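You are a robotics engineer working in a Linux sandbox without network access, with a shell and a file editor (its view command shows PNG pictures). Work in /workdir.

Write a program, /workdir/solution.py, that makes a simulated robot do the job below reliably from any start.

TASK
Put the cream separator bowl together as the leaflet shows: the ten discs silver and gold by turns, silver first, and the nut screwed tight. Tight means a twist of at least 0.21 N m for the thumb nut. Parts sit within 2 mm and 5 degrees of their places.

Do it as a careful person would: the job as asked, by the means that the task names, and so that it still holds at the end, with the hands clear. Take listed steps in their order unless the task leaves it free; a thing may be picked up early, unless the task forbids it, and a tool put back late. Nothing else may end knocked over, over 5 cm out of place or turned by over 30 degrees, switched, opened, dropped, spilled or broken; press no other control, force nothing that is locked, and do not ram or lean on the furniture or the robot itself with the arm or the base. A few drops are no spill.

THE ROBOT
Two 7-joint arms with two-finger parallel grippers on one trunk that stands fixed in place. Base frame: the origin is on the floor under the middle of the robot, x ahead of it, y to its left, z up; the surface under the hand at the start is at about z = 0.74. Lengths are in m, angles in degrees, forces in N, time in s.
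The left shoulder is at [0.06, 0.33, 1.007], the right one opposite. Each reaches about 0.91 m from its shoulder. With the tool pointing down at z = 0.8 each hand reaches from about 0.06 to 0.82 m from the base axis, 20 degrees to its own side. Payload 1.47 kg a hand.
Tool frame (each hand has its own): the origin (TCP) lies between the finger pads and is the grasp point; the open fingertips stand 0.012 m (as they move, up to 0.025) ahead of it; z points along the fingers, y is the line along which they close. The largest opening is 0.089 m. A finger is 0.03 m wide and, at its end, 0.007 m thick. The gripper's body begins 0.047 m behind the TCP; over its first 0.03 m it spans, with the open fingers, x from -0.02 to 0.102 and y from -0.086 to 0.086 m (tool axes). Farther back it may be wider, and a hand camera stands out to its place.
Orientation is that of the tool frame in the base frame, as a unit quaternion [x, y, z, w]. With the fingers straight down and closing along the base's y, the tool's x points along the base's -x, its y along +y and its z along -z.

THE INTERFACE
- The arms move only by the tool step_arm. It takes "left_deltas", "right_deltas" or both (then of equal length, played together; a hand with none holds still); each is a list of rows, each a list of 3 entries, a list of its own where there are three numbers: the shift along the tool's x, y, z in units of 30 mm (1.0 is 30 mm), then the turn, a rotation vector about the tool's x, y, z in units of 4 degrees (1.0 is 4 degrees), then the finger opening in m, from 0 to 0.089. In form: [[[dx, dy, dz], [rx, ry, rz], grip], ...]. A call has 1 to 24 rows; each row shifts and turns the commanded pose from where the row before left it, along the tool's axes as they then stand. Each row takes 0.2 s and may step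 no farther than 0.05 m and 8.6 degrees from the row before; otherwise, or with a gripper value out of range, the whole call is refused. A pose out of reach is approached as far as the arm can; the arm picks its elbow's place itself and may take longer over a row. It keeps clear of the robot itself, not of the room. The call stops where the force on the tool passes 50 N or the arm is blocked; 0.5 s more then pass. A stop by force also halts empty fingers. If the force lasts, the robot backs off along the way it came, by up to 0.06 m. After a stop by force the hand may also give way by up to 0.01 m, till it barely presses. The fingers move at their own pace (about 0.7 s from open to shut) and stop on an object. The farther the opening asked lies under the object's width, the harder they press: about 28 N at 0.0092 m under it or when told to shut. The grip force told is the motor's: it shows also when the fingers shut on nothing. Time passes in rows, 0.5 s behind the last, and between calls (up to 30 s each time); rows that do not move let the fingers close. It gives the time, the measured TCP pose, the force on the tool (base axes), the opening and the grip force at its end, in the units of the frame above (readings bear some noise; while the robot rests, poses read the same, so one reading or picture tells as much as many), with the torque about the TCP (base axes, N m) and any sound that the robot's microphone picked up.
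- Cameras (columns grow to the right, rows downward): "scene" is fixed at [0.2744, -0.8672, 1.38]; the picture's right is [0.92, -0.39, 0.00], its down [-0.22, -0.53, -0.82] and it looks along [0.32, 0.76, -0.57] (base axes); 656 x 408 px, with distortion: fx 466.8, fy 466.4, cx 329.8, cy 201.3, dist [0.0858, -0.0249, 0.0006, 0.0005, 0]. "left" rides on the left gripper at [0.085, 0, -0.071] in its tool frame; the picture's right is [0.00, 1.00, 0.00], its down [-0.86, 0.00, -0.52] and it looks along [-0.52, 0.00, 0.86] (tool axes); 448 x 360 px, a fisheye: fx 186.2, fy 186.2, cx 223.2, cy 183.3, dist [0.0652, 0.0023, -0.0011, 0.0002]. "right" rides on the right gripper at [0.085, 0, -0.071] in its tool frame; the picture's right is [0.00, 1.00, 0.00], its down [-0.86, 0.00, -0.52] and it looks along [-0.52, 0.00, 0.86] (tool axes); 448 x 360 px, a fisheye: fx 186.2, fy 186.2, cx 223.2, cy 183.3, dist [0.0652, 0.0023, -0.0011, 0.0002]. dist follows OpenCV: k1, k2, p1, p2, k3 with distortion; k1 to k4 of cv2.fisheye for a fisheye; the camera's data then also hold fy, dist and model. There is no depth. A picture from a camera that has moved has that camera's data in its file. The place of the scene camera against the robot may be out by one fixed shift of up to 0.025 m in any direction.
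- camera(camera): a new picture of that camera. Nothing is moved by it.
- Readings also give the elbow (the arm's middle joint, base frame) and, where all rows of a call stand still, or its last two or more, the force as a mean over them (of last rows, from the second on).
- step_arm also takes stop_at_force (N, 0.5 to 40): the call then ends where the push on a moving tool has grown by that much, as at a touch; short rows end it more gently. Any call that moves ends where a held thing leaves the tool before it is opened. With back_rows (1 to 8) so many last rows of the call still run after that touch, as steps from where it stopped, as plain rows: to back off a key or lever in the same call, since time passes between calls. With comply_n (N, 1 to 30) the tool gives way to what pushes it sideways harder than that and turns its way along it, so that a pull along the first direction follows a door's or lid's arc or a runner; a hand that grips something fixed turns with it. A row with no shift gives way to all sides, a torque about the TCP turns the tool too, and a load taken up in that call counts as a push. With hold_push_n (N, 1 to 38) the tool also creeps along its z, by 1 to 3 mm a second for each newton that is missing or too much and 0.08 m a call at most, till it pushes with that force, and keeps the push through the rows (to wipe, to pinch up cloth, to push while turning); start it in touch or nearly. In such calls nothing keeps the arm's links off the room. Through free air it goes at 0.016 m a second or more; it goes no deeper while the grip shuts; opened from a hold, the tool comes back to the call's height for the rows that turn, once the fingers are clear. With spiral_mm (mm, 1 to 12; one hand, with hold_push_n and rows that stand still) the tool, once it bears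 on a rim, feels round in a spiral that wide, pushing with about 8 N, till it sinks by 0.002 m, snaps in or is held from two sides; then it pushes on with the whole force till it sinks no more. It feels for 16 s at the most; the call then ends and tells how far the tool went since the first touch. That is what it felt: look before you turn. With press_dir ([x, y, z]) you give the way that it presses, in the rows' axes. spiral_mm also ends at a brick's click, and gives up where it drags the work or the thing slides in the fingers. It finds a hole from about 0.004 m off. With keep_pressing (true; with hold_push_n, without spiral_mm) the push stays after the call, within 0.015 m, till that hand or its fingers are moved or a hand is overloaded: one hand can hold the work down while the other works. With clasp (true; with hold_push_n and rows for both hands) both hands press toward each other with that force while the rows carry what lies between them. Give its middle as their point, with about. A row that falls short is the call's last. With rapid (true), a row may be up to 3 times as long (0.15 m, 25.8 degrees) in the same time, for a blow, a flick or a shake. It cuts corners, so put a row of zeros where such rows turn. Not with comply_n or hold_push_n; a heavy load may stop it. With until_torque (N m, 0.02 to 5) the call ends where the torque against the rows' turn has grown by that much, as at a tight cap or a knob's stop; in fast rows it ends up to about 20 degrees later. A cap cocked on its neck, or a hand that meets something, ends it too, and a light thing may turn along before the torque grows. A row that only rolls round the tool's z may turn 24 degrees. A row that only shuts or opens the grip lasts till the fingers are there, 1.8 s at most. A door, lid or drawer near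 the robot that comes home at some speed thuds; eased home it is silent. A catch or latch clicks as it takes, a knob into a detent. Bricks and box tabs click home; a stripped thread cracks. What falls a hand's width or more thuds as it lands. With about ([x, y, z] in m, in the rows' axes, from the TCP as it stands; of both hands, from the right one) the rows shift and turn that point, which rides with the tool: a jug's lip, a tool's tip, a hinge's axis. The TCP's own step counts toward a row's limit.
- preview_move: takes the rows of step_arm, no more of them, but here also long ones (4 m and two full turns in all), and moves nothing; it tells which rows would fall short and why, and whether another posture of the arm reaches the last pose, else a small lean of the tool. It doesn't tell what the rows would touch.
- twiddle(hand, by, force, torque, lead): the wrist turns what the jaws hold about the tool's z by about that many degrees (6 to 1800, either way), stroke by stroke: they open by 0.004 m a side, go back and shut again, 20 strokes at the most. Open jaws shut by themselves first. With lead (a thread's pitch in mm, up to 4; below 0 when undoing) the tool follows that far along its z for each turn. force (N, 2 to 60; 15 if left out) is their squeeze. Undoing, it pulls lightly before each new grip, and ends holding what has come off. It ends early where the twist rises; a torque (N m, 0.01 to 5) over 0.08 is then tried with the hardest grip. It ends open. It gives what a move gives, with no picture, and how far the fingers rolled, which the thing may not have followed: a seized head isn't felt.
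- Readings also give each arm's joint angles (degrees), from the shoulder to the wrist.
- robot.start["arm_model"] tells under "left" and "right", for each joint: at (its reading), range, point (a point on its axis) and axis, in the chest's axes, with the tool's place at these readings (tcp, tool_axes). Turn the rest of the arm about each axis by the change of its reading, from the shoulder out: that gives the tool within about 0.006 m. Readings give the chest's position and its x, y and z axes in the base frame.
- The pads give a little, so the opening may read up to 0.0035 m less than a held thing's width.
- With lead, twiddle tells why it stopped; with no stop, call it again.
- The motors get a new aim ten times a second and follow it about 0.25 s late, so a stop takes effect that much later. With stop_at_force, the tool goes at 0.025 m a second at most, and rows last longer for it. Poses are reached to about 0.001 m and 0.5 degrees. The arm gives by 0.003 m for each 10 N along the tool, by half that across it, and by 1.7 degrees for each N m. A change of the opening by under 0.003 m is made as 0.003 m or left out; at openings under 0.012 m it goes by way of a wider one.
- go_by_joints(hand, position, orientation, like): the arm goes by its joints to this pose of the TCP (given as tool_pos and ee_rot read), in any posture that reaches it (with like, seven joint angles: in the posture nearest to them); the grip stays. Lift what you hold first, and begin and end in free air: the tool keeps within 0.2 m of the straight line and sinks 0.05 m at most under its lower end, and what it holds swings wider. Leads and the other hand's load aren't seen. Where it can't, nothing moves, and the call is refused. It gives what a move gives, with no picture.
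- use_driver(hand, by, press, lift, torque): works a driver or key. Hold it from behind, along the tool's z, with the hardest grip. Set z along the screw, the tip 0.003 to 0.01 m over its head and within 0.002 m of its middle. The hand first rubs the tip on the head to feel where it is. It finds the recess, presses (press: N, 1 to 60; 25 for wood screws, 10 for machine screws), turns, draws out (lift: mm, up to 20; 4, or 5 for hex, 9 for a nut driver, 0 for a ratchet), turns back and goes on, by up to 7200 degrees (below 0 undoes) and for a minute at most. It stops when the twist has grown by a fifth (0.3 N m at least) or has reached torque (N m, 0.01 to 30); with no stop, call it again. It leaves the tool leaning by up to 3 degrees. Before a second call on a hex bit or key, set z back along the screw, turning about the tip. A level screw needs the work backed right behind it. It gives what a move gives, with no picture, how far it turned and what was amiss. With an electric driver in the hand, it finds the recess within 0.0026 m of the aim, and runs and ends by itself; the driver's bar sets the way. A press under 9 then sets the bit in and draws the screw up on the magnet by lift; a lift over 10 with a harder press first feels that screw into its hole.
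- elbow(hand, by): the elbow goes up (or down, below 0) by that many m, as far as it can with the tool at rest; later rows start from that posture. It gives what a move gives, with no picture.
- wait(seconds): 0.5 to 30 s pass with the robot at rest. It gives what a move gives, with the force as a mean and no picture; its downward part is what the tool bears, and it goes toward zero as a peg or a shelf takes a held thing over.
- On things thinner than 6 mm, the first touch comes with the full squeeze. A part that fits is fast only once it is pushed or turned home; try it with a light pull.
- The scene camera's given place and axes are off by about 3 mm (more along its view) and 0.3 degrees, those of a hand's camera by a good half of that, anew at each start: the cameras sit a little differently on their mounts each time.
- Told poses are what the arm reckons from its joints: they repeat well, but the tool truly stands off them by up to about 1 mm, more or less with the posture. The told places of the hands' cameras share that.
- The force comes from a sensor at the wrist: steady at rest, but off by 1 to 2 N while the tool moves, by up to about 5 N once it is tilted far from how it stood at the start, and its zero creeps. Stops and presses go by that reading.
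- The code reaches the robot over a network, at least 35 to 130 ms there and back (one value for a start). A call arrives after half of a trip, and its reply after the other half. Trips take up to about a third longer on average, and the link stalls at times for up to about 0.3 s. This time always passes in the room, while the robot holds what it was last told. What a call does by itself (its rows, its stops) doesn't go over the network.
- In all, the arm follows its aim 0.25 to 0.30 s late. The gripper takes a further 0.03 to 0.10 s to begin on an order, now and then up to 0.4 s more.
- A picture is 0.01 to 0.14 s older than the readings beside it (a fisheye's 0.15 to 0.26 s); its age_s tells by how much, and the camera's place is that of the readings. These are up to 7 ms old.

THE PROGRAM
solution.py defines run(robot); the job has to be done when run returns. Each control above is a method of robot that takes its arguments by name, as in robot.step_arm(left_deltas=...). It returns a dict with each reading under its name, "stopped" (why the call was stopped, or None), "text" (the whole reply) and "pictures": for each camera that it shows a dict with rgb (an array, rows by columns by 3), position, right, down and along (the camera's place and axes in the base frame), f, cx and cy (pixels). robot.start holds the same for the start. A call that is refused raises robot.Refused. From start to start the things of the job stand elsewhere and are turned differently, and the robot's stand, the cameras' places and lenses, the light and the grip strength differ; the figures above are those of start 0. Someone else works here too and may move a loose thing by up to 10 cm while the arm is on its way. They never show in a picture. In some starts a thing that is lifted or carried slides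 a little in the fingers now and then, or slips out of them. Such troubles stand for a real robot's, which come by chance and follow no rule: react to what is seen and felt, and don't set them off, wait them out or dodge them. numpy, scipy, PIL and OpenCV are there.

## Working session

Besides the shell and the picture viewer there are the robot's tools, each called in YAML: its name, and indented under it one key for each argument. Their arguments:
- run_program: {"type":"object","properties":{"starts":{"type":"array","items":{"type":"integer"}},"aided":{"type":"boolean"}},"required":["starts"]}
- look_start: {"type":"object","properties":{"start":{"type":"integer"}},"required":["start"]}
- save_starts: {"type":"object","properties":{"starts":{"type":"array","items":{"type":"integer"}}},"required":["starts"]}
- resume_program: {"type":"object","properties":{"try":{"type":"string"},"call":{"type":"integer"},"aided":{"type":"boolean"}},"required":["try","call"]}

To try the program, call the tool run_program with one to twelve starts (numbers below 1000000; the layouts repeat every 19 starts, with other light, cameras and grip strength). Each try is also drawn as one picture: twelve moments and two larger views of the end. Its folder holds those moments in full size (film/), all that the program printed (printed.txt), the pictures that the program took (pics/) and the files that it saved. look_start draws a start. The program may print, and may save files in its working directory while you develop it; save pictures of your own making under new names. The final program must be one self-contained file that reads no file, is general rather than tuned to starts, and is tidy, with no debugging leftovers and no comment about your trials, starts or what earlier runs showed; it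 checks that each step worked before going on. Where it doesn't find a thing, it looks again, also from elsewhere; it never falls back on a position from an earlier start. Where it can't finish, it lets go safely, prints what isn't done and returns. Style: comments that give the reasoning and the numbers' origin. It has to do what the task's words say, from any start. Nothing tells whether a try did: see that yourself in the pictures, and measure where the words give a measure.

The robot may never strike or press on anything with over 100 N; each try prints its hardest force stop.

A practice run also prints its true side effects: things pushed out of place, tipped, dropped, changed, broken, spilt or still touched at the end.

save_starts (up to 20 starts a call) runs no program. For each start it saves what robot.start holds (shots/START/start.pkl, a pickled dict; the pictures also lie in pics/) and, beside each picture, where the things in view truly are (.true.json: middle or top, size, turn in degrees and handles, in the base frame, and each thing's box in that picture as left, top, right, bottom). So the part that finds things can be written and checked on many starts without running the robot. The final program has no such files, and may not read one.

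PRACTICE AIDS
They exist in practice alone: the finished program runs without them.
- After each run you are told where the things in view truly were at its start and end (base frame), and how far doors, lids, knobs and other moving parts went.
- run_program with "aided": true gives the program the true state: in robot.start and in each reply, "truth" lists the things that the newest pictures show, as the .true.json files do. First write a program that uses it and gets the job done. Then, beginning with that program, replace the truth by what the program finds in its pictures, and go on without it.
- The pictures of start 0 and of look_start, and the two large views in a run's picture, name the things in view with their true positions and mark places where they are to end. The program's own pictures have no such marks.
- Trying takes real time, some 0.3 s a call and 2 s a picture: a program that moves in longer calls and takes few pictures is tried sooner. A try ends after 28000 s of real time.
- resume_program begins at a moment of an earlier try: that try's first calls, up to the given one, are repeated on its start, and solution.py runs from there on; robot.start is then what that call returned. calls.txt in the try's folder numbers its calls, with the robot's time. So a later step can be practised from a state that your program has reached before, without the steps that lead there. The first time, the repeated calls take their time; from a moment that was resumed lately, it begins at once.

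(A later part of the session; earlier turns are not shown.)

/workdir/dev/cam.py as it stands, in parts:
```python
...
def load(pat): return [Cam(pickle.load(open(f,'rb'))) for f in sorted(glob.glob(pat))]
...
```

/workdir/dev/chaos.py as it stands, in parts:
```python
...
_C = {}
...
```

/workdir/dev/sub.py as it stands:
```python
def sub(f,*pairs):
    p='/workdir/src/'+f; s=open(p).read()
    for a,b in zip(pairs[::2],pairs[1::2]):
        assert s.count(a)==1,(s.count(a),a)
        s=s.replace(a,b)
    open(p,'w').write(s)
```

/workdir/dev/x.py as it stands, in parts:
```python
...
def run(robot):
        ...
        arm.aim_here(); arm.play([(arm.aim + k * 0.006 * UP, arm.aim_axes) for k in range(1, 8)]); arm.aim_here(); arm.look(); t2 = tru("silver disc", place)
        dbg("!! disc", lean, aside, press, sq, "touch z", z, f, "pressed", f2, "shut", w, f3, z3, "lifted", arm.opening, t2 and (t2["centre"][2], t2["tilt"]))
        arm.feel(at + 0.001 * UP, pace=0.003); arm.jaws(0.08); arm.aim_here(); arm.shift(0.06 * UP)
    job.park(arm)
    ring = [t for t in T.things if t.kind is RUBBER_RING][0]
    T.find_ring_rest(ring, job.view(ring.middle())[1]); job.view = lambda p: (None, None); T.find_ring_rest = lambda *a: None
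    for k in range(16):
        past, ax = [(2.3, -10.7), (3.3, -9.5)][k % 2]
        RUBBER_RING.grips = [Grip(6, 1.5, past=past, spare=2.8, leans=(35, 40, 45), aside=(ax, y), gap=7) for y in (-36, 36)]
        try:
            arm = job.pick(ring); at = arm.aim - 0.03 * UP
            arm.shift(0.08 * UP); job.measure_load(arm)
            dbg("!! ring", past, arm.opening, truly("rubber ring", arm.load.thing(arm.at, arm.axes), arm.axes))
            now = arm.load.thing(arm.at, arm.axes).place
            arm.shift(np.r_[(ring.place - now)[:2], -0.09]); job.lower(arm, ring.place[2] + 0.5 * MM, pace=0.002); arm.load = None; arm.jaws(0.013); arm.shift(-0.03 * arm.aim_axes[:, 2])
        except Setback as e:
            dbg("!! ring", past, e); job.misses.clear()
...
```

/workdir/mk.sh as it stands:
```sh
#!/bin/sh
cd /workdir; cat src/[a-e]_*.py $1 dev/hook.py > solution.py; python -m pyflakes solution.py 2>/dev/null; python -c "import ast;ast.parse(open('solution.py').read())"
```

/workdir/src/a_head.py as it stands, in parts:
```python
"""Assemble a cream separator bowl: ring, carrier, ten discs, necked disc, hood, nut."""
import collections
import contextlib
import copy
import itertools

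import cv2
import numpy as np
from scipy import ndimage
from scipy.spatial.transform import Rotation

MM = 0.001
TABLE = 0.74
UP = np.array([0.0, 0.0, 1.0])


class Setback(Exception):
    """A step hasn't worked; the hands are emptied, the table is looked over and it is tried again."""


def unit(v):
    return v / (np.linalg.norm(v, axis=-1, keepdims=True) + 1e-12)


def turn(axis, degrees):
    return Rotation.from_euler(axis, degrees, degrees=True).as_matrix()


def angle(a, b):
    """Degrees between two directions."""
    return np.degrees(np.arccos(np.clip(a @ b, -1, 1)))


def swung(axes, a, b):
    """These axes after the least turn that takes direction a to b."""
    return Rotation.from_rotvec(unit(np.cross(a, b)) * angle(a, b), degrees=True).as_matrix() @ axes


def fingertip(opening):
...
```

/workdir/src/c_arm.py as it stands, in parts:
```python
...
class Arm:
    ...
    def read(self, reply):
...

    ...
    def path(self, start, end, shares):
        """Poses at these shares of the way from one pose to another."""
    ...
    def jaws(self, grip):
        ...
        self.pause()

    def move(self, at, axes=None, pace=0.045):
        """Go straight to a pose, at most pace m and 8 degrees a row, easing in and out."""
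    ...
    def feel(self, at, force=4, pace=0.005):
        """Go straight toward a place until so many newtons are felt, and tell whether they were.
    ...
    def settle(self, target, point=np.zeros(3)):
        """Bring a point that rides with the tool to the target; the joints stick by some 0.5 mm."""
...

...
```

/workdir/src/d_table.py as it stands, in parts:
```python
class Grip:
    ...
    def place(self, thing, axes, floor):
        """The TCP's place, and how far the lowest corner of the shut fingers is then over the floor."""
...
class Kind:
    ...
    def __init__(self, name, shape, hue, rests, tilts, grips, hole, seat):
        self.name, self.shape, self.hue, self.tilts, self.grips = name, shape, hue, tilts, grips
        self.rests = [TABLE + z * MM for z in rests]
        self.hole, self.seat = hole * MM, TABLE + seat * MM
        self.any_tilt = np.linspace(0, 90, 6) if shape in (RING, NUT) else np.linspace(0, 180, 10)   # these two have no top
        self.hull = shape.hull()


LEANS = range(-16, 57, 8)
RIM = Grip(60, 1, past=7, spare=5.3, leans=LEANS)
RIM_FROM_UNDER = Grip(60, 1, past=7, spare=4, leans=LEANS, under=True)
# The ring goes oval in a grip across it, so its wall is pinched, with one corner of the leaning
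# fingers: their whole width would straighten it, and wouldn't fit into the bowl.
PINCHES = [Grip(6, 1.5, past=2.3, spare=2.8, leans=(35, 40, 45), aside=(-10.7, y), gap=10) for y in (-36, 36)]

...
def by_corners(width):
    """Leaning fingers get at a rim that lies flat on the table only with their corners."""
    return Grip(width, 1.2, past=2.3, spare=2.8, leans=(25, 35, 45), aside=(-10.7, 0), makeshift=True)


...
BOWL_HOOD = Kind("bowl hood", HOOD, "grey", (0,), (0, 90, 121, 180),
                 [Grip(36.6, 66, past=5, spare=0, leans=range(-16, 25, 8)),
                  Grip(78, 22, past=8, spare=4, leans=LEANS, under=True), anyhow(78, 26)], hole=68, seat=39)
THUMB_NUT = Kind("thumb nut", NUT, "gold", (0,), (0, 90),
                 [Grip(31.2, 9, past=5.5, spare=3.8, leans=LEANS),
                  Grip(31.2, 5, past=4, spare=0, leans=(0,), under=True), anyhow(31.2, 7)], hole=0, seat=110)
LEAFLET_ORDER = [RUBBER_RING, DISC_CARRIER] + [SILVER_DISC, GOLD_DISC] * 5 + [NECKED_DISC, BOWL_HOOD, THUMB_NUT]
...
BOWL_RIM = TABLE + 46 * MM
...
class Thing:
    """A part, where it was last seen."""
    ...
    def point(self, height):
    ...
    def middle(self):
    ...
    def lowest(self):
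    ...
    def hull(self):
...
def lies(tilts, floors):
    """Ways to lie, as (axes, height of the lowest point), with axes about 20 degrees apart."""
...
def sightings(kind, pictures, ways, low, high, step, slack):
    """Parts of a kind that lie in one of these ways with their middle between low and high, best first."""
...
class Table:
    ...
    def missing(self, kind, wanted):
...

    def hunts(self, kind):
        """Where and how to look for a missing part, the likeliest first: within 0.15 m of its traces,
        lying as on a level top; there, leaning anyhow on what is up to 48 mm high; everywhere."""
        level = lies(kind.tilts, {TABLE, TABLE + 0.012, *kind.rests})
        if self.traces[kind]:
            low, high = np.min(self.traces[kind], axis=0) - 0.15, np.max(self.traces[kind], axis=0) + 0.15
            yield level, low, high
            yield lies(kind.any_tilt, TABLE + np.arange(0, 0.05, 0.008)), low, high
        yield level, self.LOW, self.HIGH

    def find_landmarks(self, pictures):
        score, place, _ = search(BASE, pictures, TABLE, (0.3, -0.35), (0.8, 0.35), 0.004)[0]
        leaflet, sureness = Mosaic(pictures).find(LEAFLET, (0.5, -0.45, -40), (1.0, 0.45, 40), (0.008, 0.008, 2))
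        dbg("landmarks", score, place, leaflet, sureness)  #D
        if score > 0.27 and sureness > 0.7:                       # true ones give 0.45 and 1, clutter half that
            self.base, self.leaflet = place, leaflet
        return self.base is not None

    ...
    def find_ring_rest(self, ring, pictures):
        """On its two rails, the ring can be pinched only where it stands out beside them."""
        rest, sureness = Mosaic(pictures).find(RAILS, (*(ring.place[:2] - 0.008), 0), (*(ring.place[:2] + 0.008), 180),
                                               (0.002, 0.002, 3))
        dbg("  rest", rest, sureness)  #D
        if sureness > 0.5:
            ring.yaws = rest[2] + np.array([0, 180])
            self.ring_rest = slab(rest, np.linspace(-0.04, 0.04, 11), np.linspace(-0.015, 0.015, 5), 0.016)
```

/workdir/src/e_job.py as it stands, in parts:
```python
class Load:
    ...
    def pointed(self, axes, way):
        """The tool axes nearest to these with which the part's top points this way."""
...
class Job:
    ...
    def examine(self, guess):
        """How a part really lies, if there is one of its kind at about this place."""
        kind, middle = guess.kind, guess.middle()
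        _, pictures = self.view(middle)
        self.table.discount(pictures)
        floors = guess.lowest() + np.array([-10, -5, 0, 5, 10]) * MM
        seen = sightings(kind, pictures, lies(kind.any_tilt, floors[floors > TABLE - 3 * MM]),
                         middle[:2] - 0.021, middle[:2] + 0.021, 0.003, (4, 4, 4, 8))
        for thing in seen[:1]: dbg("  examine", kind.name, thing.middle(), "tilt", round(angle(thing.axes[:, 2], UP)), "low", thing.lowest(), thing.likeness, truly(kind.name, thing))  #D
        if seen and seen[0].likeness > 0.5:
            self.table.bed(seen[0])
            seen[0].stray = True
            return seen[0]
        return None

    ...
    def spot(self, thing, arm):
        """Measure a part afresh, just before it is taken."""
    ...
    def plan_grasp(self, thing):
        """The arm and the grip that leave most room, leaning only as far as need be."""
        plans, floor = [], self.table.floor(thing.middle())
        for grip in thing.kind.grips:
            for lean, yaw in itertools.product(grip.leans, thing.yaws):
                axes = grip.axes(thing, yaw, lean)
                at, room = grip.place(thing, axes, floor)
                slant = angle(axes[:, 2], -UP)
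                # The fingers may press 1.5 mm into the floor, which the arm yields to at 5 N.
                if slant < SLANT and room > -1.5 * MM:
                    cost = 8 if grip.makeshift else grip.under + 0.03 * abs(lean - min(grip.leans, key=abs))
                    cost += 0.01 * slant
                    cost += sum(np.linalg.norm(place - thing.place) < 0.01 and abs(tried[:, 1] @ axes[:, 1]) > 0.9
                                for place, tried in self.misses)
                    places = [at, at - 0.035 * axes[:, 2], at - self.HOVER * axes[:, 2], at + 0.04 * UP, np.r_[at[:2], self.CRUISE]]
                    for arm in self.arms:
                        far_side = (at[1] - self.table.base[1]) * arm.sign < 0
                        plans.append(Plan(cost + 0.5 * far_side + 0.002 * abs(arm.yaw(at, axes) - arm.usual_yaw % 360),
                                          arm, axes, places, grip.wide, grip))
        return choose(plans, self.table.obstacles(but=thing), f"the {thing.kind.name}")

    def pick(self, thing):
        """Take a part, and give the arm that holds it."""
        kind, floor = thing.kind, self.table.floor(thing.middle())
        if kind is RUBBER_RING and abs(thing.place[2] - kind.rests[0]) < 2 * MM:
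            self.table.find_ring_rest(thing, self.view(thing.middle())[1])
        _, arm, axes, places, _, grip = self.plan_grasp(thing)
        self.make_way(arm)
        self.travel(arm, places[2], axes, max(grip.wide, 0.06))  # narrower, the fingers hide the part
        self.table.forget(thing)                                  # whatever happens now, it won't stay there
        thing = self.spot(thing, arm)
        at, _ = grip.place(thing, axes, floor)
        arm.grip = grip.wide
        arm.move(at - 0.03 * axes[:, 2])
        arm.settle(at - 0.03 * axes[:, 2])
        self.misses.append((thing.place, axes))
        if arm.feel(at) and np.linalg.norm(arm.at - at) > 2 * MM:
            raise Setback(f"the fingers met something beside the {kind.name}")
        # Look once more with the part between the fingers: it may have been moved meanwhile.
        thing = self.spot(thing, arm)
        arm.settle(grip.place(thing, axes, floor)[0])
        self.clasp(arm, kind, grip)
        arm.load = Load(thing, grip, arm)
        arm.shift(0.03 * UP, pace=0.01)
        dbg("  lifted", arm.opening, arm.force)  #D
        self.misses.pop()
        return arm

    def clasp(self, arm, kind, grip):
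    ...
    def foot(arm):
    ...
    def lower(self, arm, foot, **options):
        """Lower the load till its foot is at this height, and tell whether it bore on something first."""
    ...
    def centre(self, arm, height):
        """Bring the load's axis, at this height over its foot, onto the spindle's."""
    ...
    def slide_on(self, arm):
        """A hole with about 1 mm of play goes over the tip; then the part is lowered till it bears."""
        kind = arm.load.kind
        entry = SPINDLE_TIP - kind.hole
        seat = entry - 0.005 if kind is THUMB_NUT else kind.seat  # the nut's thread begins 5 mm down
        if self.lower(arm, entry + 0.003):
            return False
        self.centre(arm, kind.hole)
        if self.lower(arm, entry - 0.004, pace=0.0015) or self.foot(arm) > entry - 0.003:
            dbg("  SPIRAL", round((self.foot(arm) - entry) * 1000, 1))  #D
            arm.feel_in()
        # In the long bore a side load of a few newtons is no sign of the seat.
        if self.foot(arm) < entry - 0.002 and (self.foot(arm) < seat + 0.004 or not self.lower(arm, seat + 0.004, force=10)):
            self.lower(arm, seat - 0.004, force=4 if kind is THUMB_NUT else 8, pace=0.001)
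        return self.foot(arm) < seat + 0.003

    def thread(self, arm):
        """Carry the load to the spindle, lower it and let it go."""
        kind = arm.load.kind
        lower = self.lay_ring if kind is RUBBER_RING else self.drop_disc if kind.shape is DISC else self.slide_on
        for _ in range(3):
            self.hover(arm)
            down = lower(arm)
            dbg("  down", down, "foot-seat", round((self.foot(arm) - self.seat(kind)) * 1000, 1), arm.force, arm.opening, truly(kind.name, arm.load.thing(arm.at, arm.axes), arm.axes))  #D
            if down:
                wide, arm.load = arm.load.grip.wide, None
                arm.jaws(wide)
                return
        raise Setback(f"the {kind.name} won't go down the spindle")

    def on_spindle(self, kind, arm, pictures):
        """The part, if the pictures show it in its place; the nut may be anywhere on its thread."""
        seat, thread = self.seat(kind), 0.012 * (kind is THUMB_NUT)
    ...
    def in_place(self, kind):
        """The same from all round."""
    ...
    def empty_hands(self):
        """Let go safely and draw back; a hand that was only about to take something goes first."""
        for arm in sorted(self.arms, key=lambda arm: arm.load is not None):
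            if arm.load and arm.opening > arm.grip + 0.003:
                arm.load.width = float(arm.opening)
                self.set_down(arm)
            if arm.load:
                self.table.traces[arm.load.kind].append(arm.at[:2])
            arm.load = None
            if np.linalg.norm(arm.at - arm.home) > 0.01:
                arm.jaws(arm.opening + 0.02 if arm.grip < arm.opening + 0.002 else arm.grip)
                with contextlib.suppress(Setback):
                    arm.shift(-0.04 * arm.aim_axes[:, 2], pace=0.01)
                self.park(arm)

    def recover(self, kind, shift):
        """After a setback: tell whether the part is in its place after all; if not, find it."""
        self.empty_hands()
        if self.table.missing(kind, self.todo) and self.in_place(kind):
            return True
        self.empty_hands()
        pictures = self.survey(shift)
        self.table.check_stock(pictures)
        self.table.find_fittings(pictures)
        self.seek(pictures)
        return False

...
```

```bash
cd /workdir; cat dev/under.py; cat dev/anom.py; ls runs/029* | head; grep -h " grip " runs/029*/log.txt runs/029*/*/log.txt 2>/dev/null | awk '{print $4}' | sort -n | uniq -c | head -12
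```

```text
def run(robot):
    job = Job(robot); job.prepare()
    T = job.table
    if MODE == "under":
        for kind in (GOLD_DISC, SILVER_DISC, NECKED_DISC, DISC_CARRIER, BOWL_HOOD, THUMB_NUT):
            stage(job, kind.name)
            try:
                thing = min((t for t in T.things if t.kind is kind), key=lambda t: np.linalg.norm(t.place - T.base))
                giver = job.pick(thing); taker = job.other(giver)
                meeting, across = np.array([0.46, 0.0, 1.0]), np.array([0.0, taker.sign, 0.0])
                job.travel(giver, meeting - 0.15 * across, attitude(90 * giver.sign))
                axes = giver.load.pointed(attitude(90 * giver.sign, 90), -across)
                giver.move(meeting - axes @ giver.load.place, axes, pace=0.03)
                job.measure_load(giver)
                th = giver.load.thing(giver.at, giver.axes)
                taker.grip = WIDE_OPEN
                taker.move(meeting + 0.25 * across, attitude(180))
                ax = attitude(90 * taker.sign, 90) @ turn("z", -90 * taker.sign)
                for off in ([-0.0, 0, -0.05], [-0.06, 0, -0.05], [-0.04, 0.05, -0.06]):
                    taker.move(meeting + ax @ off, ax); taker.look(); _LOG[-1]["thing"] = (kind.name, th.place, th.axes)
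                taker.move(meeting + 0.25 * across, attitude(180)); job.park(taker)
                giver.move(meeting - 0.25 * across, attitude(90 * giver.sign))
                job.empty_hands()
                job.seek(job.survey())
            except Setback as e:
                dbg("!! Setback", e); job.empty_hands()
    else:
        nut = [t for t in T.things if t.kind is THUMB_NUT][0]
        arm = job.pick(nut); job.set_down(arm); spot = arm.load.thing(arm.at, arm.axes); spot.axes = np.eye(3); spot.place[2] = TABLE
        arm.load = None; arm.jaws(0.06); arm.shift(0.1 * UP)
        yaw = arm.bearing(spot.place) + 90
        pad = np.array([0, 0, fingertip(0.031) - 0.009])
        c = spot.middle() + 0.004 * UP
        for k, (z0, z1) in enumerate(((0.007, 0.0156), (0.0156, 0.007))):
            a0, a1 = attitude(yaw, 55 if k == 0 else 45), attitude(yaw, -35 if k == 0 else -45)
            c0 = np.r_[c[:2], TABLE + z0]
            up = 0.011 if k == 0 else 0.004
            arm.move(c0 + 0.06 * UP - a0 @ pad, a0); arm.feel(c0 + up * UP - a0 @ pad); arm.jaws(0.02); dbg("grip", arm.opening)
            rel = (c0 - arm.at) @ arm.axes
            arm.move(c0 + 0.05 * UP - a0 @ rel); arm.move(c0 + 0.05 * UP - a1 @ rel, a1)
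            arm.feel(np.r_[c[:2], TABLE + z1] - a1 @ rel); arm.jaws(0.06); arm.shift(0.08 * UP); arm.look()
            dbg("!!", [t for t in _TRUTH["now"] if t["name"] == "thumb nut"])
        T.traces[THUMB_NUT] = [c[:2]]
        job.empty_hands(); job.seek(job.survey())
        job.todo = [RUBBER_RING, BOWL_HOOD, THUMB_NUT]
        for kind in list(job.todo):
            stage(job, kind.name); job.put_on(kind); job.todo.pop(0)
        job.empty_hands()
"""print only the unusual lines of run logs"""
import sys,re,numpy as np
for d in sys.argv[1:]:
    L=open(d+'/log.txt').read().split('\n'); print('==',d.split('/')[-1],L[-2][:30],open(d+'/printed.txt').read().strip().split('\n')[-1][:40]); cur='';prev=''
    for l in L:
        show=False
        if '] PART' in l: cur=l; continue
        if any(k in l for k in('SLID','tight','Trace','Error','False','!!','examine','offered','MAKESHIFT','under')): show=True
        if 'False' in l and 'seated' in l and 'ABSENT' not in prev and 'plan' not in prev: show=False
        m=re.search(r'TRUE d=\[([^\]]*)\] tilt=(\d+)',l)
        if m:
            v=np.array(m.group(1).split(),float)
            if ('held' in l or 'spot' in l) and np.abs(v).max()>3.6: show=True
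        m=re.search(r'moved \[([^\]]*)\]',l)
        if m and np.abs(np.array(m.group(1).split(),float)).max()>4: show=True
        m=re.search(r'cost ([\d.]+)',l)
        if m and float(m.group(1))>5: show=True
        if '   <' in l and not('TOUCH' in l and "[]" in l) and 'fingers rolled' not in l and 'spiral' not in l and 'thud' not in l and not re.search(r"(left|right) +(TOUCH[^[]*)?\['stops so far",l): show=True
        if show:
            if cur: print(re.sub(r' +',' ',cur)[:70]); cur=''
            l=re.sub(r'(\d\.\d{3})\d+',r'\1',l); l=re.sub(r'^\[ *(\d+) +[\d.]+\]',r'\1',l)
            print(re.sub(r' +',' ',l)[:150])
        prev=l
runs/029_start51:
calls.txt
film
film.png
log.pkl
log.txt
pics
printed.txt
solution.py

     53 grip
      2 0.0309
      1 0.0316
      1 0.0367
      1 0.0516
      2 0.0524
      1 0.0528
      1 0.0588
```

```bash
cd /workdir; grep -h "down False" -B4 runs/029*/log.txt | sed 's/  */ /g' | cut -c1-200 | head -24; grep -h "PART rubber" -A14 runs/029*/log.txt | grep grip; grep -h '!! disc' runs/032*/log.txt | sed 's/  */ /g' | cut -c1-170; grep -n "torque" runs/029_start51/calls.txt | head -3
```

```text
[ 890 1174.3] unwind [-145.1 28.5 142.4 127.5 -17.1 76.3 104.8]
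[ 891 1178.0] plan the spindle left yaw 181 slant 1 cost 0.0
[ 894 1183.1] held [-0.1 -0.5 -0.4] tilt [ 0.6 0.4 -0. ] 0.7585 0.0364 TRUE d=[ 1.5 -0.6 -0.4] tilt=1
[ 903 1197.0] < left stopped in row 8 (left hand): TOUCH; [] [0.5099, -0.0503, 0.8683] [0.6, -0.9, 0.9] 0.0364
[ 903 1197.0] down False foot-seat 3.8 [ 0.6 -0.9 0.9] 0.0364 TRUE d=[ 0.8 0.1 -0.7] tilt=2
--
[ 996 1357.7] held [ 0.8 -0.7 -2.5] tilt [-1.6 -0.5 -0.7] 0.7317 0.0364 SLID TRUE d=[ 1.8 -0.7 -0.8] tilt=1
[ 996 1357.7] plan the spindle left yaw 182 slant 22 cost 0.0
[ 999 1359.6] held [ 1.3 -0.4 -1.6] tilt [-0.6 -0.9 -0.2] 0.6957 0.0364 TRUE d=[ 0.9 -1.1 1.4] tilt=1
[1008 1373.0] < left stopped in row 7 (left hand): TOUCH; [] [0.5015, -0.0507, 0.8662] [1.2, -1.8, 1.6] 0.0364
[1008 1373.0] down False foot-seat 6.9 [ 1.2 -1.8 1.6] 0.0364 TRUE d=[-1.1 -0.9 2.1] tilt=1
[1008 1373.0] plan the spindle left yaw 182 slant 22 cost 0.0
[1012 1376.3] held [-0.5 -0.4 1.3] tilt [0.9 1.2 0.4] 0.7667 0.0364 TRUE d=[-0.1 -0.9 2. ] tilt=2
[1019 1387.9] < left stopped in row 7 (left hand): TOUCH; [] [0.5018, -0.0506, 0.8663] [0.8, -1.3, 1.1] 0.0364
[1019 1387.9] down False foot-seat 6.2 [ 0.8 -1.3 1.1] 0.0364 TRUE d=[-0.3 -0.8 1.7] tilt=2
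[1019 1387.9] plan the spindle left yaw 182 slant 22 cost 0.0
[1023 1391.2] held [-0.1 -0.3 0.1] tilt [0. 0. 0.] 0.7244 0.0364 TRUE d=[ 0.5 -0.7 1.5] tilt=1
[1028 1401.2] < left stopped in row 8 (left hand): TOUCH; [] [0.5014, -0.0504, 0.866] [0.9, -1.2, 1.4] 0.0364
[1028 1401.2] down False foot-seat 5.9 [ 0.9 -1.2 1.4] 0.0364 TRUE d=[-0.4 -1.1 1.4] tilt=1
[ 107  188.4]   grip 0.0064 [-0.5 -0.2 -0.6]
[ 106  185.1]   grip 0.0061 [ 0.2 -0.6 -0.1]
[ 102  177.9]   grip 0.0061 [ 0.  -0.6 -0.3]
[ 107  190.0]   grip 0.006 [0.1 0.  0.2]
[ 107 185.3] !! disc 0 0 0 0.01 touch z 0.7597 0.7 pressed 0.6 shut 0.0588 5.7 0.7615 lifted 0.0588 (0.789, 0)
[ 128 209.6] !! disc 0 0 1 0.01 touch z 0.7597 0.5 pressed 2.9 shut 0.0588 8.1 0.7614 lifted 0.0588 (0.788, 0)
[ 144 229.6] !! disc 0 0 2.5 0.01 touch z 0.7597 0.3 pressed 5.4 shut 0.0588 15.6 0.7614 lifted 0.0588 (0.786, 0)
[ 165 253.2] !! disc 0 0 -1 0.01 touch z 0.7596 0.9 pressed -0.2 shut 0.0588 1.9 0.7617 lifted 0.0588 (0.789, 0)
[ 189 280.3] !! disc 0 0 0 0.004 touch z 0.7597 0.0 pressed 0.0 shut 0.0588 4.9 0.7614 lifted 0.0588 (0.789, 0)
[ 215 309.0] !! disc 0 0 1 0.003 touch z 0.7602 0.4 pressed 2.7 shut 0.0588 5.7 0.7614 lifted 0.0588 (0.788, 0)
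[ 236 333.5] !! disc 10 -10 0 0.01 touch z 0.7621 0.1 pressed 0.1 shut 0.0588 3.4 0.7638 lifted 0.0588 (0.789, 0)
[ 257 357.7] !! disc 25 -11.5 0 0.01 touch z 0.7643 0.2 pressed 0.2 shut 0.0588 4.6 0.7657 lifted 0.0588 (0.789, 0)
[ 283 385.5] !! disc 35 -12 0 0.01 touch z 0.7648 0.2 pressed 0.3 shut 0.0588 3.0 0.7663 lifted 0.0588 (0.789, 0)
[ 304 409.9] !! disc 35 -13 1 0.01 touch z 0.7648 0.1 pressed 2.9 shut 0.0588 5.5 0.7661 lifted 0.0588 (0.788, 0)
[ 330 438.3] !! disc 45 -13 0 0.01 touch z 0.7646 0.3 pressed 0.3 shut 0.0588 4.3 0.7655 lifted 0.0496 (0.748, 0)
```

```bash
cd /workdir; cat > /tmp/f1.py <<'EOF'
exec(open('dev/sub.py').read())
sub('e_job.py',
'''        at, _ = grip.place(thing, axes, floor)
        arm.grip = grip.wide
        arm.move(at - 0.03 * axes[:, 2])
        arm.settle(at - 0.03 * axes[:, 2])
        self.misses.append((thing.place, axes))
        if arm.feel(at) and np.linalg.norm(arm.at - at) > 2 * MM:
            raise Setback(f"the fingers met something beside the {kind.name}")
        # Look once more with the part between the fingers: it may have been moved meanwhile.
        thing = self.spot(thing, arm)
        arm.settle(grip.place(thing, axes, floor)[0])
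        self.clasp(arm, kind, grip)
''',
'''        at, room = grip.place(thing, axes, floor)
        # A rim that lies flat is as thin as the arm's error, so there the last 4 mm are felt.
        flat = 4 * MM * UP * (room < 0.9 * MM)
        arm.grip = grip.wide
        arm.move(at - 0.03 * axes[:, 2])
        arm.settle(at - 0.03 * axes[:, 2])
        self.misses.append((thing.place, axes))
        if arm.feel(at + flat) and np.linalg.norm(arm.at - at - flat) > 2 * MM:
            raise Setback(f"the fingers met something beside the {kind.name}")
        # Look once more with the part between the fingers: it may have been moved meanwhile.
        thing = self.spot(thing, arm)
        at, _ = grip.place(thing, axes, floor)
        arm.settle(at + flat)
        if flat.any():
            arm.jaws(min(grip.wide, grip.width + 0.006))          # from wider, the tips swing on into the table
            arm.feel(at - flat, pace=0.001)
        self.clasp(arm, kind, grip)
''',
# examine
'''        seen = sightings(kind, pictures, lies(kind.any_tilt, floors[floors > TABLE - 3 * MM]),
                         middle[:2] - 0.021, middle[:2] + 0.021, 0.003, (4, 4, 4, 8))
''',
'''        seen = sightings(kind, pictures, lies(kind.any_tilt, floors[floors > TABLE - 3 * MM]) + kind.level(),
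                         middle[:2] - 0.021, middle[:2] + 0.021, 0.003, (4, 4, 4, 8))
        seen = [thing for thing in seen if thing.lowest() > TABLE - 3 * MM]
''',
# hood
'''            self.lower(arm, seat - 0.004, force=4 if kind is THUMB_NUT else 8, pace=0.001)
        return self.foot(arm) < seat + 0.003
''',
'''            self.lower(arm, seat - 0.004, force=4 if kind is THUMB_NUT else 8, pace=0.001)
        if kind is BOWL_HOOD:
            self.ease_into_bowl(arm)
        return self.foot(arm) < seat + 0.003

    def ease_into_bowl(self, arm):
        """The hood's foot has 2 mm of play in the bowl and hangs 68 mm under the hole, so with a tilt
        of 2 degrees it bears on the rim. It is then swung about the hole, to one side after another."""
        axes, hole = arm.aim_axes, arm.load.point(BOWL_HOOD.hole)
        pivot = arm.aim + axes @ hole + 0.005 * UP
        for side in (0, 180, 60, 240, 120, 300):
            if BOWL_HOOD.seat + 0.003 <= self.foot(arm) < BOWL_RIM + 0.004:
                tilted = Rotation.from_rotvec(2.3 * turn("z", side)[:, 0], degrees=True).as_matrix() @ axes
                arm.move(np.r_[arm.aim[:2], (pivot - axes @ hole)[2]])
                arm.move(pivot - tilted @ hole, tilted)
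                self.centre(arm, BOWL_HOOD.hole)
                self.lower(arm, BOWL_HOOD.seat - 0.004, force=8, pace=0.001)
                dbg("!! eased", side, round((self.foot(arm) - BOWL_HOOD.seat) * 1000, 1), arm.force)  #D
''',
'''                wide, arm.load = arm.load.grip.wide, None
                arm.jaws(wide)
                return
''',
'''                wide, arm.load = arm.load.grip.wide, None
                self.table.traces[kind].append(arm.spindle)
                arm.jaws(wide)
                return
''',
'''            if arm.load and arm.opening > arm.grip + 0.003:
                arm.load.width = float(arm.opening)
''',
'''            squeezing = arm.opening > arm.grip + 0.003
            if arm.load and squeezing:
                arm.load.width = float(arm.opening)
''',
'''                arm.jaws(arm.opening + 0.02 if arm.grip < arm.opening + 0.002 else arm.grip)
''',
'''                arm.jaws(arm.opening + 0.012 * squeezing)
''',
'''        if self.table.missing(kind, self.todo) and self.in_place(kind):
            return True
''',
'''        near = any(np.linalg.norm(trace - self.table.base[:2]) < 0.07 for trace in self.table.traces[kind][-1:])
        if near and self.table.missing(kind, self.todo) and self.in_place(kind):
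            return True
''')
sub('d_table.py',
'''        self.hull = shape.hull()

''','''        self.hull = shape.hull()

    def level(self):
        """The ways to lie on a level top: the table, a peg board, or its own rest."""
        return lies(self.tilts, {TABLE, TABLE + 0.012, *self.rests})

''',
'''        level = lies(kind.tilts, {TABLE, TABLE + 0.012, *kind.rests})
''','',
'''            yield level, low, high
''','''            yield kind.level(), low, high
''',
'''        yield level, self.LOW''','''        yield kind.level(), self.LOW''',
'gap=10) for y','gap=7) for y',
'leans=(25, 35, 45), aside=(-10.7, 0)','leans=(15, 25, 35), aside=(-10.7, 0)',
'(*(ring.place[:2] - 0.008), 0), (*(ring.place[:2] + 0.008), 180)','(*(ring.place[:2] - 0.02), 0), (*(ring.place[:2] + 0.02), 180)',
'np.linspace(-0.015, 0.015, 5), 0.016)','np.linspace(-0.02, 0.02, 5), 0.016)')
EOF
python /tmp/f1.py; cat > /tmp/t.py <<'EOF'
import sys; sys.path.insert(0,'/workdir')
src=''.join(open(f'/workdir/src/{f}').read() for f in ('a_head.py','b_vision.py','c_arm.py','d_table.py','e_job.py'))
def dbg(*a): pass
exec(src)
for kind in dict.fromkeys(LEAFLET_ORDER):
    for z in kind.rests:
      th=Thing(kind,np.array([0.5,0,z]))
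      for g in kind.grips:
        if g.under or len(g.leans)>20: continue
        print(kind.name, round(z-TABLE,3), g.makeshift, [(l,round(g.place(th,g.axes(th,0,l),TABLE+(0.012 if z>TABLE+0.018 else 0))[1]*1000,1)) for l in g.leans if l>=0])
EOF
python /tmp/t.py
```

```text
rubber ring 0.016 False [(35, np.float64(13.1)), (40, np.float64(13.0)), (45, np.float64(12.8))]
rubber ring 0.016 False [(35, np.float64(13.1)), (40, np.float64(13.0)), (45, np.float64(12.8))]
rubber ring 0.0 False [(35, np.float64(-0.1)), (40, np.float64(-0.2)), (45, np.float64(-0.4))]
rubber ring 0.0 False [(35, np.float64(-0.1)), (40, np.float64(-0.2)), (45, np.float64(-0.4))]
disc carrier 0.0 False [(0, np.float64(35.0)), (8, np.float64(33.0)), (16, np.float64(31.2)), (24, np.float64(29.7)), (32, np.float64(28.4)), (40, np.float64(27.5)), (48, np.float64(26.8)), (56, np.float64(26.5))]
silver disc 0.023 False [(0, np.float64(5.0)), (8, np.float64(3.0)), (16, np.float64(1.1)), (24, np.float64(1.0)), (32, np.float64(1.0)), (40, np.float64(1.0)), (48, np.float64(1.0)), (56, np.float64(1.0))]
silver disc 0.023 True [(15, np.float64(8.9)), (25, np.float64(8.3)), (35, np.float64(7.8))]
silver disc 0.0 False [(0, np.float64(-0.7)), (8, np.float64(-2.7)), (16, np.float64(-4.6)), (24, np.float64(-6.2)), (32, np.float64(-7.6)), (40, np.float64(-8.7)), (48, np.float64(-9.5)), (56, np.float64(-10.0))]
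silver disc 0.0 True [(15, np.float64(0.7)), (25, np.float64(0.1)), (35, np.float64(-0.4))]
gold disc 0.023 False [(0, np.float64(5.0)), (8, np.float64(3.0)), (16, np.float64(1.1)), (24, np.float64(1.0)), (32, np.float64(1.0)), (40, np.float64(1.0)), (48, np.float64(1.0)), (56, np.float64(1.0))]
gold disc 0.023 True [(15, np.float64(8.9)), (25, np.float64(8.3)), (35, np.float64(7.8))]
gold disc 0.0 False [(0, np.float64(-0.7)), (8, np.float64(-2.7)), (16, np.float64(-4.6)), (24, np.float64(-6.2)), (32, np.float64(-7.6)), (40, np.float64(-8.7)), (48, np.float64(-9.5)), (56, np.float64(-10.0))]
gold disc 0.0 True [(15, np.float64(0.7)), (25, np.float64(0.1)), (35, np.float64(-0.4))]
necked disc 0.021 False [(0, np.float64(29.0)), (8, np.float64(27.0)), (16, np.float64(25.1))]
necked disc 0.021 True [(15, np.float64(6.9)), (25, np.float64(6.3)), (35, np.float64(5.8))]
necked disc 0.0 False [(0, np.float64(20.0)), (8, np.float64(18.0)), (16, np.float64(16.1))]
necked disc 0.0 True [(15, np.float64(0.7)), (25, np.float64(0.1)), (35, np.float64(-0.4))]
bowl hood 0.0 False [(0, np.float64(61.0)), (8, np.float64(59.0)), (16, np.float64(57.1)), (24, np.float64(55.3))]
thumb nut 0.0 False [(0, np.float64(3.5)), (8, np.float64(1.5)), (16, np.float64(1.0)), (24, np.float64(1.0)), (32, np.float64(0.2)), (40, np.float64(-1.1)), (48, np.float64(-2.0)), (56, np.float64(-2.7))]
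```

```bash
cd /workdir; cp dev/x.py dev/flat_exp.py; cat >> dev/chaos.py <<'EOF'
if globals().get("HOODTILT"):
    _slide = Job.slide_on
    def _cslide(self, arm):
        if arm.load.kind is BOWL_HOOD:
            load, b = arm.load, _C["rng"].uniform(0, 360)
            hole = load.point(0.068); piv = arm.aim + arm.aim_axes @ hole
            load.axes = Rotation.from_rotvec(HOODTILT * turn("z", b)[:, 0], degrees=True).as_matrix() @ load.axes
            load.place = hole - load.axes[:, 2] * 0.068
            ax = load.pointed(arm.aim_axes, UP); arm.move(piv - ax @ hole, ax); dbg("!! HOODTILT", b)
        return _slide(self, arm)
    Job.slide_on = _cslide
EOF
cat > dev/x.py <<'EOF'
MODE="flip"
EOF
cat dev/under.py >> dev/x.py
python - <<'EOF'
s=open('/workdir/dev/chaos.py').read()
open('/workdir/dev/x.py','a').write('\nDROPS={}; SHARE=0; TILT=60; ABSENT=False; HOODTILT=2.8\n'+s)
EOF
./mk.sh dev/x.py
```

```text
(no output)
```

run_program:
  starts: [51,55]
  aided: true

```text
start 51: the program ran to its end; ended at 1264 s after 639 calls; force stops 0; side effects: none; picture: runs/033_start51/film.png
truly, at the start (base frame, m): rubber ring middle [0.642, -0.14, 0.757], turned -92.0 degrees; disc carrier middle [0.52, 0.29, 0.769], turned -151.0 degrees; silver disc middle [0.564, 0.144, 0.771], turned -91.0 degrees; gold disc middle [0.465, -0.321, 0.771], turned -102.0 degrees; silver disc middle [0.562, 0.058, 0.771], turned -91.0 degrees; gold disc middle [0.447, -0.405, 0.771], turned -102.0 degrees; silver disc middle [0.56, -0.028, 0.771], turned -91.0 degrees; gold disc middle [0.43, -0.489, 0.771], turned -102.0 degrees; silver disc middle [0.648, 0.142, 0.771], turned -91.0 degrees; gold disc middle [0.547, -0.337, 0.771], turned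 -102.0 degrees; silver disc middle [0.646, 0.056, 0.771], turned -91.0 degrees; gold disc middle [0.53, -0.422, 0.771], turned -102.0 degrees; necked disc middle [0.644, -0.03, 0.777], turned -91.0 degrees; bowl hood middle [0.694, -0.326, 0.775], turned -48.0 degrees; thumb nut middle [0.699, -0.435, 0.747], turned 21.0 degrees; peg board middle [0.489, -0.413, 0.763], turned -102.0 degrees
truly, at the end (base frame, m): rubber ring middle [0.51, -0.15, 0.777], turned -84.0 degrees; disc carrier middle [0.52, 0.29, 0.769], turned -151.0 degrees; silver disc middle [0.564, 0.144, 0.771], turned -91.0 degrees; gold disc middle [0.466, -0.321, 0.771], turned -84.0 degrees; silver disc middle [0.562, 0.058, 0.771], turned -91.0 degrees; gold disc middle [0.447, -0.405, 0.771], turned -102.0 degrees; silver disc middle [0.56, -0.028, 0.771], turned -91.0 degrees; gold disc middle [0.43, -0.489, 0.771], turned -102.0 degrees; silver disc middle [0.648, 0.142, 0.771], turned -91.0 degrees; gold disc middle [0.547, -0.338, 0.771], turned -102.0 degrees; silver disc middle [0.646, 0.056, 0.771], turned -91.0 degrees; gold disc middle [0.53, -0.422, 0.771], turned -102.0 degrees; necked disc middle [0.644, -0.03, 0.777], turned -91.0 degrees; bowl hood middle [0.51, -0.149, 0.814], turned -76.0 degrees; thumb nut middle [0.51, -0.15, 0.857], turned 111.0 degrees; peg board middle [0.488, -0.414, 0.763], turned -101.0 degrees
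Setback: the rubber ring left the fingers.
Setback: the bowl hood left the fingers.

start 55: the program ran to its end; ended at 891 s after 432 calls; force stops 0; side effects: none; picture: runs/033_start55/film.png
truly, at the start (base frame, m): rubber ring middle [0.671, -0.018, 0.757], turned -84.0 degrees; disc carrier middle [0.785, -0.059, 0.769], turned 72.0 degrees; silver disc middle [0.552, 0.313, 0.771], turned -74.0 degrees; gold disc middle [0.547, -0.165, 0.771], turned -91.0 degrees; silver disc middle [0.576, 0.23, 0.771], turned -74.0 degrees; gold disc middle [0.546, -0.251, 0.771], turned -91.0 degrees; silver disc middle [0.6, 0.148, 0.771], turned -74.0 degrees; gold disc middle [0.545, -0.337, 0.771], turned -91.0 degrees; silver disc middle [0.632, 0.336, 0.771], turned -74.0 degrees; gold disc middle [0.631, -0.166, 0.771], turned -91.0 degrees; silver disc middle [0.656, 0.254, 0.771], turned -74.0 degrees; gold disc middle [0.63, -0.252, 0.771], turned -91.0 degrees; necked disc middle [0.681, 0.171, 0.777], turned -74.0 degrees; bowl hood middle [0.791, -0.2, 0.775], turned 93.0 degrees; thumb nut middle [0.741, -0.301, 0.747], turned 90.0 degrees; peg board middle [0.588, -0.251, 0.763], turned -91.0 degrees
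truly, at the end (base frame, m): disc carrier middle [0.785, -0.059, 0.769], turned 72.0 degrees; silver disc middle [0.552, 0.313, 0.771], turned -74.0 degrees; gold disc middle [0.547, -0.165, 0.771], turned -91.0 degrees; silver disc middle [0.576, 0.23, 0.771], turned -74.0 degrees; gold disc middle [0.546, -0.251, 0.771], turned -91.0 degrees; silver disc middle [0.6, 0.148, 0.771], turned -74.0 degrees; gold disc middle [0.545, -0.337, 0.771], turned -91.0 degrees; silver disc middle [0.632, 0.336, 0.771], turned -74.0 degrees; gold disc middle [0.631, -0.166, 0.771], turned -91.0 degrees; silver disc middle [0.656, 0.254, 0.771], turned -74.0 degrees; gold disc middle [0.63, -0.252, 0.771], turned -91.0 degrees; necked disc middle [0.681, 0.171, 0.777], turned -74.0 degrees; bowl hood middle [0.56, 0.0, 0.814], turned 90.0 degrees; thumb nut middle [0.56, 0.0, 0.857], turned -165.0 degrees; peg board middle [0.616, 0.242, 0.763], turned -74.0 degrees; peg board middle [0.588, -0.251, 0.763], turned -91.0 degrees
```

```bash
cd /workdir; python dev/anom.py runs/033_start51 runs/033_start55; grep -h "fingers rolled" runs/033*/log.txt | sed 's/  */ /g' | cut -c1-260
```

```text
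== 033_start51 [ 639 1264.2] cpu 920.3921 Setback: the bowl hood left the fingers.
102 !! [{'name': 'thumb nut', 'centre': [0.311, -0.138, 0.756], 'size': [0.032, 0.032, 0.014], 'yaw': 37.0, 'tilt': 90, 'foot_top_z': [0.735, 0.777]}]
112 !! []
162 examine thumb nut [ 0.310 -0.137 0.746] tilt 1 low 0.739 0.865 None
[ 162 280.9] PART rubber ring
177 plan the rubber ring right yaw 269 slant 35 cost 46.0
200 < right stopped in row 5 (right hand): the held thing left the tool; the commanded pose is now the measured one [] [0.678, -0.143, 0.812] [-0.1, 0
200 !! Setback the rubber ring left the fingers
251 examine rubber ring [ 0.643 -0.140 0.758] tilt 0 low 0.756 0.926 None
264 plan the rubber ring right yaw 268 slant 35 cost 7.64
285 held [-3.4 0.7 -1.1] tilt [0.1 1.4 0.1] 0.889 0.005 SLID None
[ 314 493.5] PART bowl hood
337 !! Setback the bowl hood left the fingers
418 examine bowl hood [ 0.431 -0.222 0.772] tilt 119 low 0.738 0.596 None
418 plan the bowl hood right yaw 108 slant 41 under cost 2.78
450 offered [ 0.9 -0.4 -0.1] 0.601 None
466 !! HOODTILT 134.606
483 !! eased 0 4.3 [0.6 0. 0.4]
491 !! eased 180 4.3 [ 0.6 -1.2 -0.2]
498 !! eased 60 4.1 [0.3 0.1 0.3]
506 !! eased 240 0.7 [ 1.1 -1.5 4.1]
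[ 510 852.8] PART thumb nut
550 plan the thumb nut right yaw 75 slant 0 under cost 1.86
550 tight way False 0.012 2
552 < left ["left hand out of reach, approached as far as the arm can: row 14 (row 14: the arm would meet the robot's body; short by 0.029 m and 2.0 d
583 offered [ 0.7 0.4 -0.6] 0.660 TRUE d=[-0.6 -0.7 0.3] tilt=90
== 033_start55 [ 432  890.8] cpu 51.4586 
101 !! [{'name': 'thumb nut', 'centre': [0.374, -0.352, 0.755], 'size': [0.032, 0.032, 0.014], 'yaw': -4.0, 'tilt': 90, 'foot_top_z': [0.733, 0.778]}]
111 !! [{'name': 'thumb nut', 'centre': [0.36, -0.351, 0.747], 'size': [0.032, 0.032, 0.014], 'yaw': -72.0, 'tilt': 180, 'foot_top_z': [0.74, 0.754]}]
160 examine thumb nut [ 0.360 -0.352 0.746] tilt 2 low 0.739 0.859 TRUE d=[-0.7 1.1 0.5] tilt=180
[ 160 272.6] PART rubber ring
205 held [-2.7 2. -1.9] tilt [0. 4.9 0.3] 0.850 0.006 SLID TRUE d=[-2.1 0.2 -0.7] tilt=0
[ 239 385.5] PART bowl hood
263 !! HOODTILT 304.076
275 !! eased 0 0.2 [-0.5 -0.3 3.9]
[ 294 462.6] PART thumb nut
323 < right ['the right tool went since the first touch: [0.000, 0.002, -0.003]'] [0.561, 0.002, 0.874] [2.7, -1.3, 6.7] 0.030
349 plan the thumb nut right yaw 75 slant 0 under cost 1.96
371 offered [ 0.8 -0.4 -0.1] 0.677 TRUE d=[-1. 0.9 -0.7] tilt=90
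[ 549 974.2] < left ['fingers rolled: 1080.0', 'strokes: 7'] [0.5099, -0.1494, 0.8784] [-0.4, 0.8, -0.5] 0.0472
[ 620 1148.8] < left ['fingers rolled: 1070.0', 'strokes: 7'] [0.5104, -0.1506, 0.8831] [-0.3, 0.3, -0.3] 0.048
[ 624 1213.0] < left ['fingers rolled: 900.0', 'strokes: 6'] [0.5097, -0.1499, 0.8802] [0.0, 0.4, -0.2] 0.048
[ 632 1252.1] < left the twist at the wrist rose to the torque asked for ['fingers rolled: 182.0', 'strokes: 4'] [0.5103, -0.1506, 0.8803] [-0.3, 0.3, -0.5] 0.0476
[ 348 611.7] < right ['fingers rolled: 1060.0', 'strokes: 7'] [0.5603, -0.0008, 0.8769] [0.1, -0.5, 0.3] 0.048
[ 412 775.7] < left ['fingers rolled: 1080.0', 'strokes: 7'] [0.56, 0.0001, 0.8845] [0.0, 0.1, -0.3] 0.048
[ 421 842.9] < left ['fingers rolled: 900.0', 'strokes: 6'] [0.5601, 0.0006, 0.8801] [-0.3, 0.2, -0.7] 0.048
[ 425 878.6] < left the twist at the wrist rose to the torque asked for ['fingers rolled: 182.0', 'strokes: 4'] [0.56, 0.0006, 0.8794] [0.2, 0.1, -0.6] 0.0476
```

```bash
cd /workdir; sed 's/  */ /g' runs/033_start51/log.txt | awk '/PART rubber/{p=1} /offered/{if(p)exit} p' | cut -c1-170 | grep -v boards; grep "plan the rubber" runs/033_start55/log.txt
```

```text
[ 162 280.9] PART rubber ring
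[ 162 280.9] plan a close view right yaw 180 slant 0 cost 1.59
[ 177 304.2] rest [ 0.6429 -0.1343 88.5326] 0.8651
[ 177 304.2] plan the rubber ring right yaw 269 slant 35 cost 46.0
[ 184 322.5] spot rubber ring [ 0.6421 -0.1382 0.756 ] moved [-0.9 0.5 0. ] 0.9215 [-0.23 0.75 -0.05] None
[ 193 330.9] spot rubber ring [ 0.6421 -0.1385 0.756 ] moved [ 0. -0.3 0. ] 0.892 [-0.71 0.65 -0.09] None
[ 199 336.4] grip 0.0064 [0.2 0.2 0.5]
[ 200 338.2] < right stopped in row 5 (right hand): the held thing left the tool; the commanded pose is now the measured one [] [0.6781, -0.1431, 0.8121] [-0.1, 0.2, 0.4]
[ 200 338.2] !! Setback the rubber ring left the fingers
[ 238 389.2] guess rubber ring [ 0.6452 -0.1405 0.7564] 2 0.8247
[ 238 389.2] plan a close view right yaw 180 slant 0 cost 1.8
[ 251 409.3] examine rubber ring [ 0.6439 -0.1404 0.7581] tilt 0 low 0.7565 0.9263 None
[ 251 409.3] plan a close view right yaw 180 slant 0 cost 1.34
[ 264 428.7] rest [ 0.6428 -0.1302 88.1731] 0.8997
[ 264 428.7] plan the rubber ring right yaw 268 slant 35 cost 7.64
[ 271 447.1] spot rubber ring [ 0.6439 -0.1402 0.756 ] moved [0. 0.2 0. ] 0.9169 [-0.36 0.76 -0.03] None
[ 275 451.8] spot rubber ring [ 0.6438 -0.1406 0.756 ] moved [-0.1 -0.5 0. ] 0.8935 [-0.74 0.67 -0.06] None
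[ 280 456.4] grip 0.006 [-0.1 -0.4 0.3]
[ 281 458.1] lifted 0.0056 [-0.2 -0.3 0.2]
[ 281 458.1] plan the spindle right yaw 268 slant 35 cost 0.0
[ 285 462.7] held [-3.4 0.7 -1.1] tilt [0.1 1.4 0.1] 0.8895 0.0056 SLID None
[ 285 462.7] plan the spindle right yaw 269 slant 35 cost 0.0
[ 289 465.6] held [-0.9 0.3 0.7] tilt [0.1 0.7 0.1] 0.8955 0.0056 None
[ 292 470.9] held [-0.1 0.1 0.3] tilt [ 1.3 -0.4 1. ] 0.8334 0.0056 None
[ 298 478.0] < right stopped in row 10 (right hand): TOUCH; [] [0.5462, -0.1507, 0.8147] [-0.2, -0.3, 0.8] 0.0056
[ 299 478.9] down True foot-seat 11.1 [-0.1 -0.3 0.6] 0.0056 None
[ 301 482.2] plan a close view right yaw 270 slant 0 cost 1.35
[ 314 493.5] seated rubber ring True [-0.5 -0.2 0.1] [-0.9 -1. ] 0.854 [-0.62 0.65 -0.07] None
[ 314 493.5] PART bowl hood
[ 314 493.5] plan the bowl hood right yaw 75 slant 0 cost 0.01
[ 319 504.3] spot bowl hood [ 0.6945 -0.3255 0.74 ] moved [-0.1 0.3 0. ] 0.6296 [-0.22 -0.09 -0.08] None
[ 328 512.7] spot bowl hood [ 0.6944 -0.3249 0.74 ] moved [-0.2 0.6 0. ] 0.6779 [-0.06 -0.12 -0.13] None
[ 334 518.2] grip 0.0369 [0.1 0. 0.5]
[ 335 519.9] lifted 0.0369 [-0.2 -0.4 -0.8]
[ 335 519.9] plan the spindle right yaw 75 slant 0 cost 0.0
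[ 337 523.7] < right stopped in row 8 (right hand): the held thing left the tool; the commanded pose is now the measured one ['heard: thud'] [0.5924, -0.2246, 0.9667] [-0
[ 337 523.7] !! Setback the bowl hood left the fingers
[ 373 566.1] guess bowl hood [ 0.8398 -0.2868 0.7926] 93 0.4312
[ 373 566.1] plan a close view right yaw 150 slant 30 cost 2.4
[ 389 612.7] guess bowl hood [ 0.8427 -0.287 0.788 ] 102 0.4449
[ 389 612.7] plan a close view right yaw 150 slant 30 cost 1.95
[ 405 656.2] guess bowl hood [ 0.4321 -0.224 0.7722] 118 0.6122
[ 405 656.2] plan a close view right yaw 150 slant 0 cost 1.57
[ 418 700.3] examine bowl hood [ 0.4312 -0.2229 0.7725] tilt 119 low 0.7386 0.5965 None
[ 418 700.3] plan the bowl hood right yaw 108 slant 41 under cost 2.78
[ 424 724.8] spot bowl hood [ 0.4132 -0.1981 0.7911] moved [1.4 0.6 0. ] 0.5518 [ 0.2 -0.14 -0.16] None
[ 432 732.4] spot bowl hood [ 0.4112 -0.1986 0.7911] moved [-2. -0.5 0. ] 0.5978 [-0.29 0.01 0.08] None
[ 438 737.9] grip 0.0775 [ 0. -0.5 0.9]
[ 439 739.6] lifted 0.0775 [ 0.1 0.2 -0.2]
[ 445 755.3] held [0.4 0.4 0.9] tilt [ 0.3 0.7 -0.1] 0.7446 0.0775 None
[ 178  297.1]   plan the rubber ring right yaw 276 slant 35  cost 2.5
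```

```bash
cd /workdir; cat > /tmp/f2.py <<'EOF'
exec(open('dev/sub.py').read())
s=open('src/d_table.py').read()
a=s.index('    def hunts(self, kind):'); b=s.index('    def find_landmarks')
s=s[:a]+'''    def hunts(self, kind):
        """Where and how to look for a missing part, the likeliest first: lying as on a level top,
        within 0.15 m of its traces and then everywhere; near them, leaning on what is up to 48 mm high."""
        traces = self.traces[kind]
        near = [(np.min(traces, axis=0) - 0.15, np.max(traces, axis=0) + 0.15)] if traces else []
        return ([(kind.level(), *bounds) for bounds in near + [(self.LOW, self.HIGH)]]
                + [(lies(kind.any_tilt, TABLE + np.arange(0, 0.05, 0.008)), *bounds) for bounds in near])

'''+s[b:]
open('src/d_table.py','w').write(s)
EOF
python /tmp/f2.py
echo 'DROPS={"rubber ring":1,"disc carrier":1,"silver disc":2,"gold disc":1,"necked disc":1,"bowl hood":1,"thumb nut":1}; SHARE=0.6; TILT=50; ABSENT=False' > dev/x.py; cat dev/chaos.py >> dev/x.py; ./mk.sh dev/x.py
```

```text
(no output)
```

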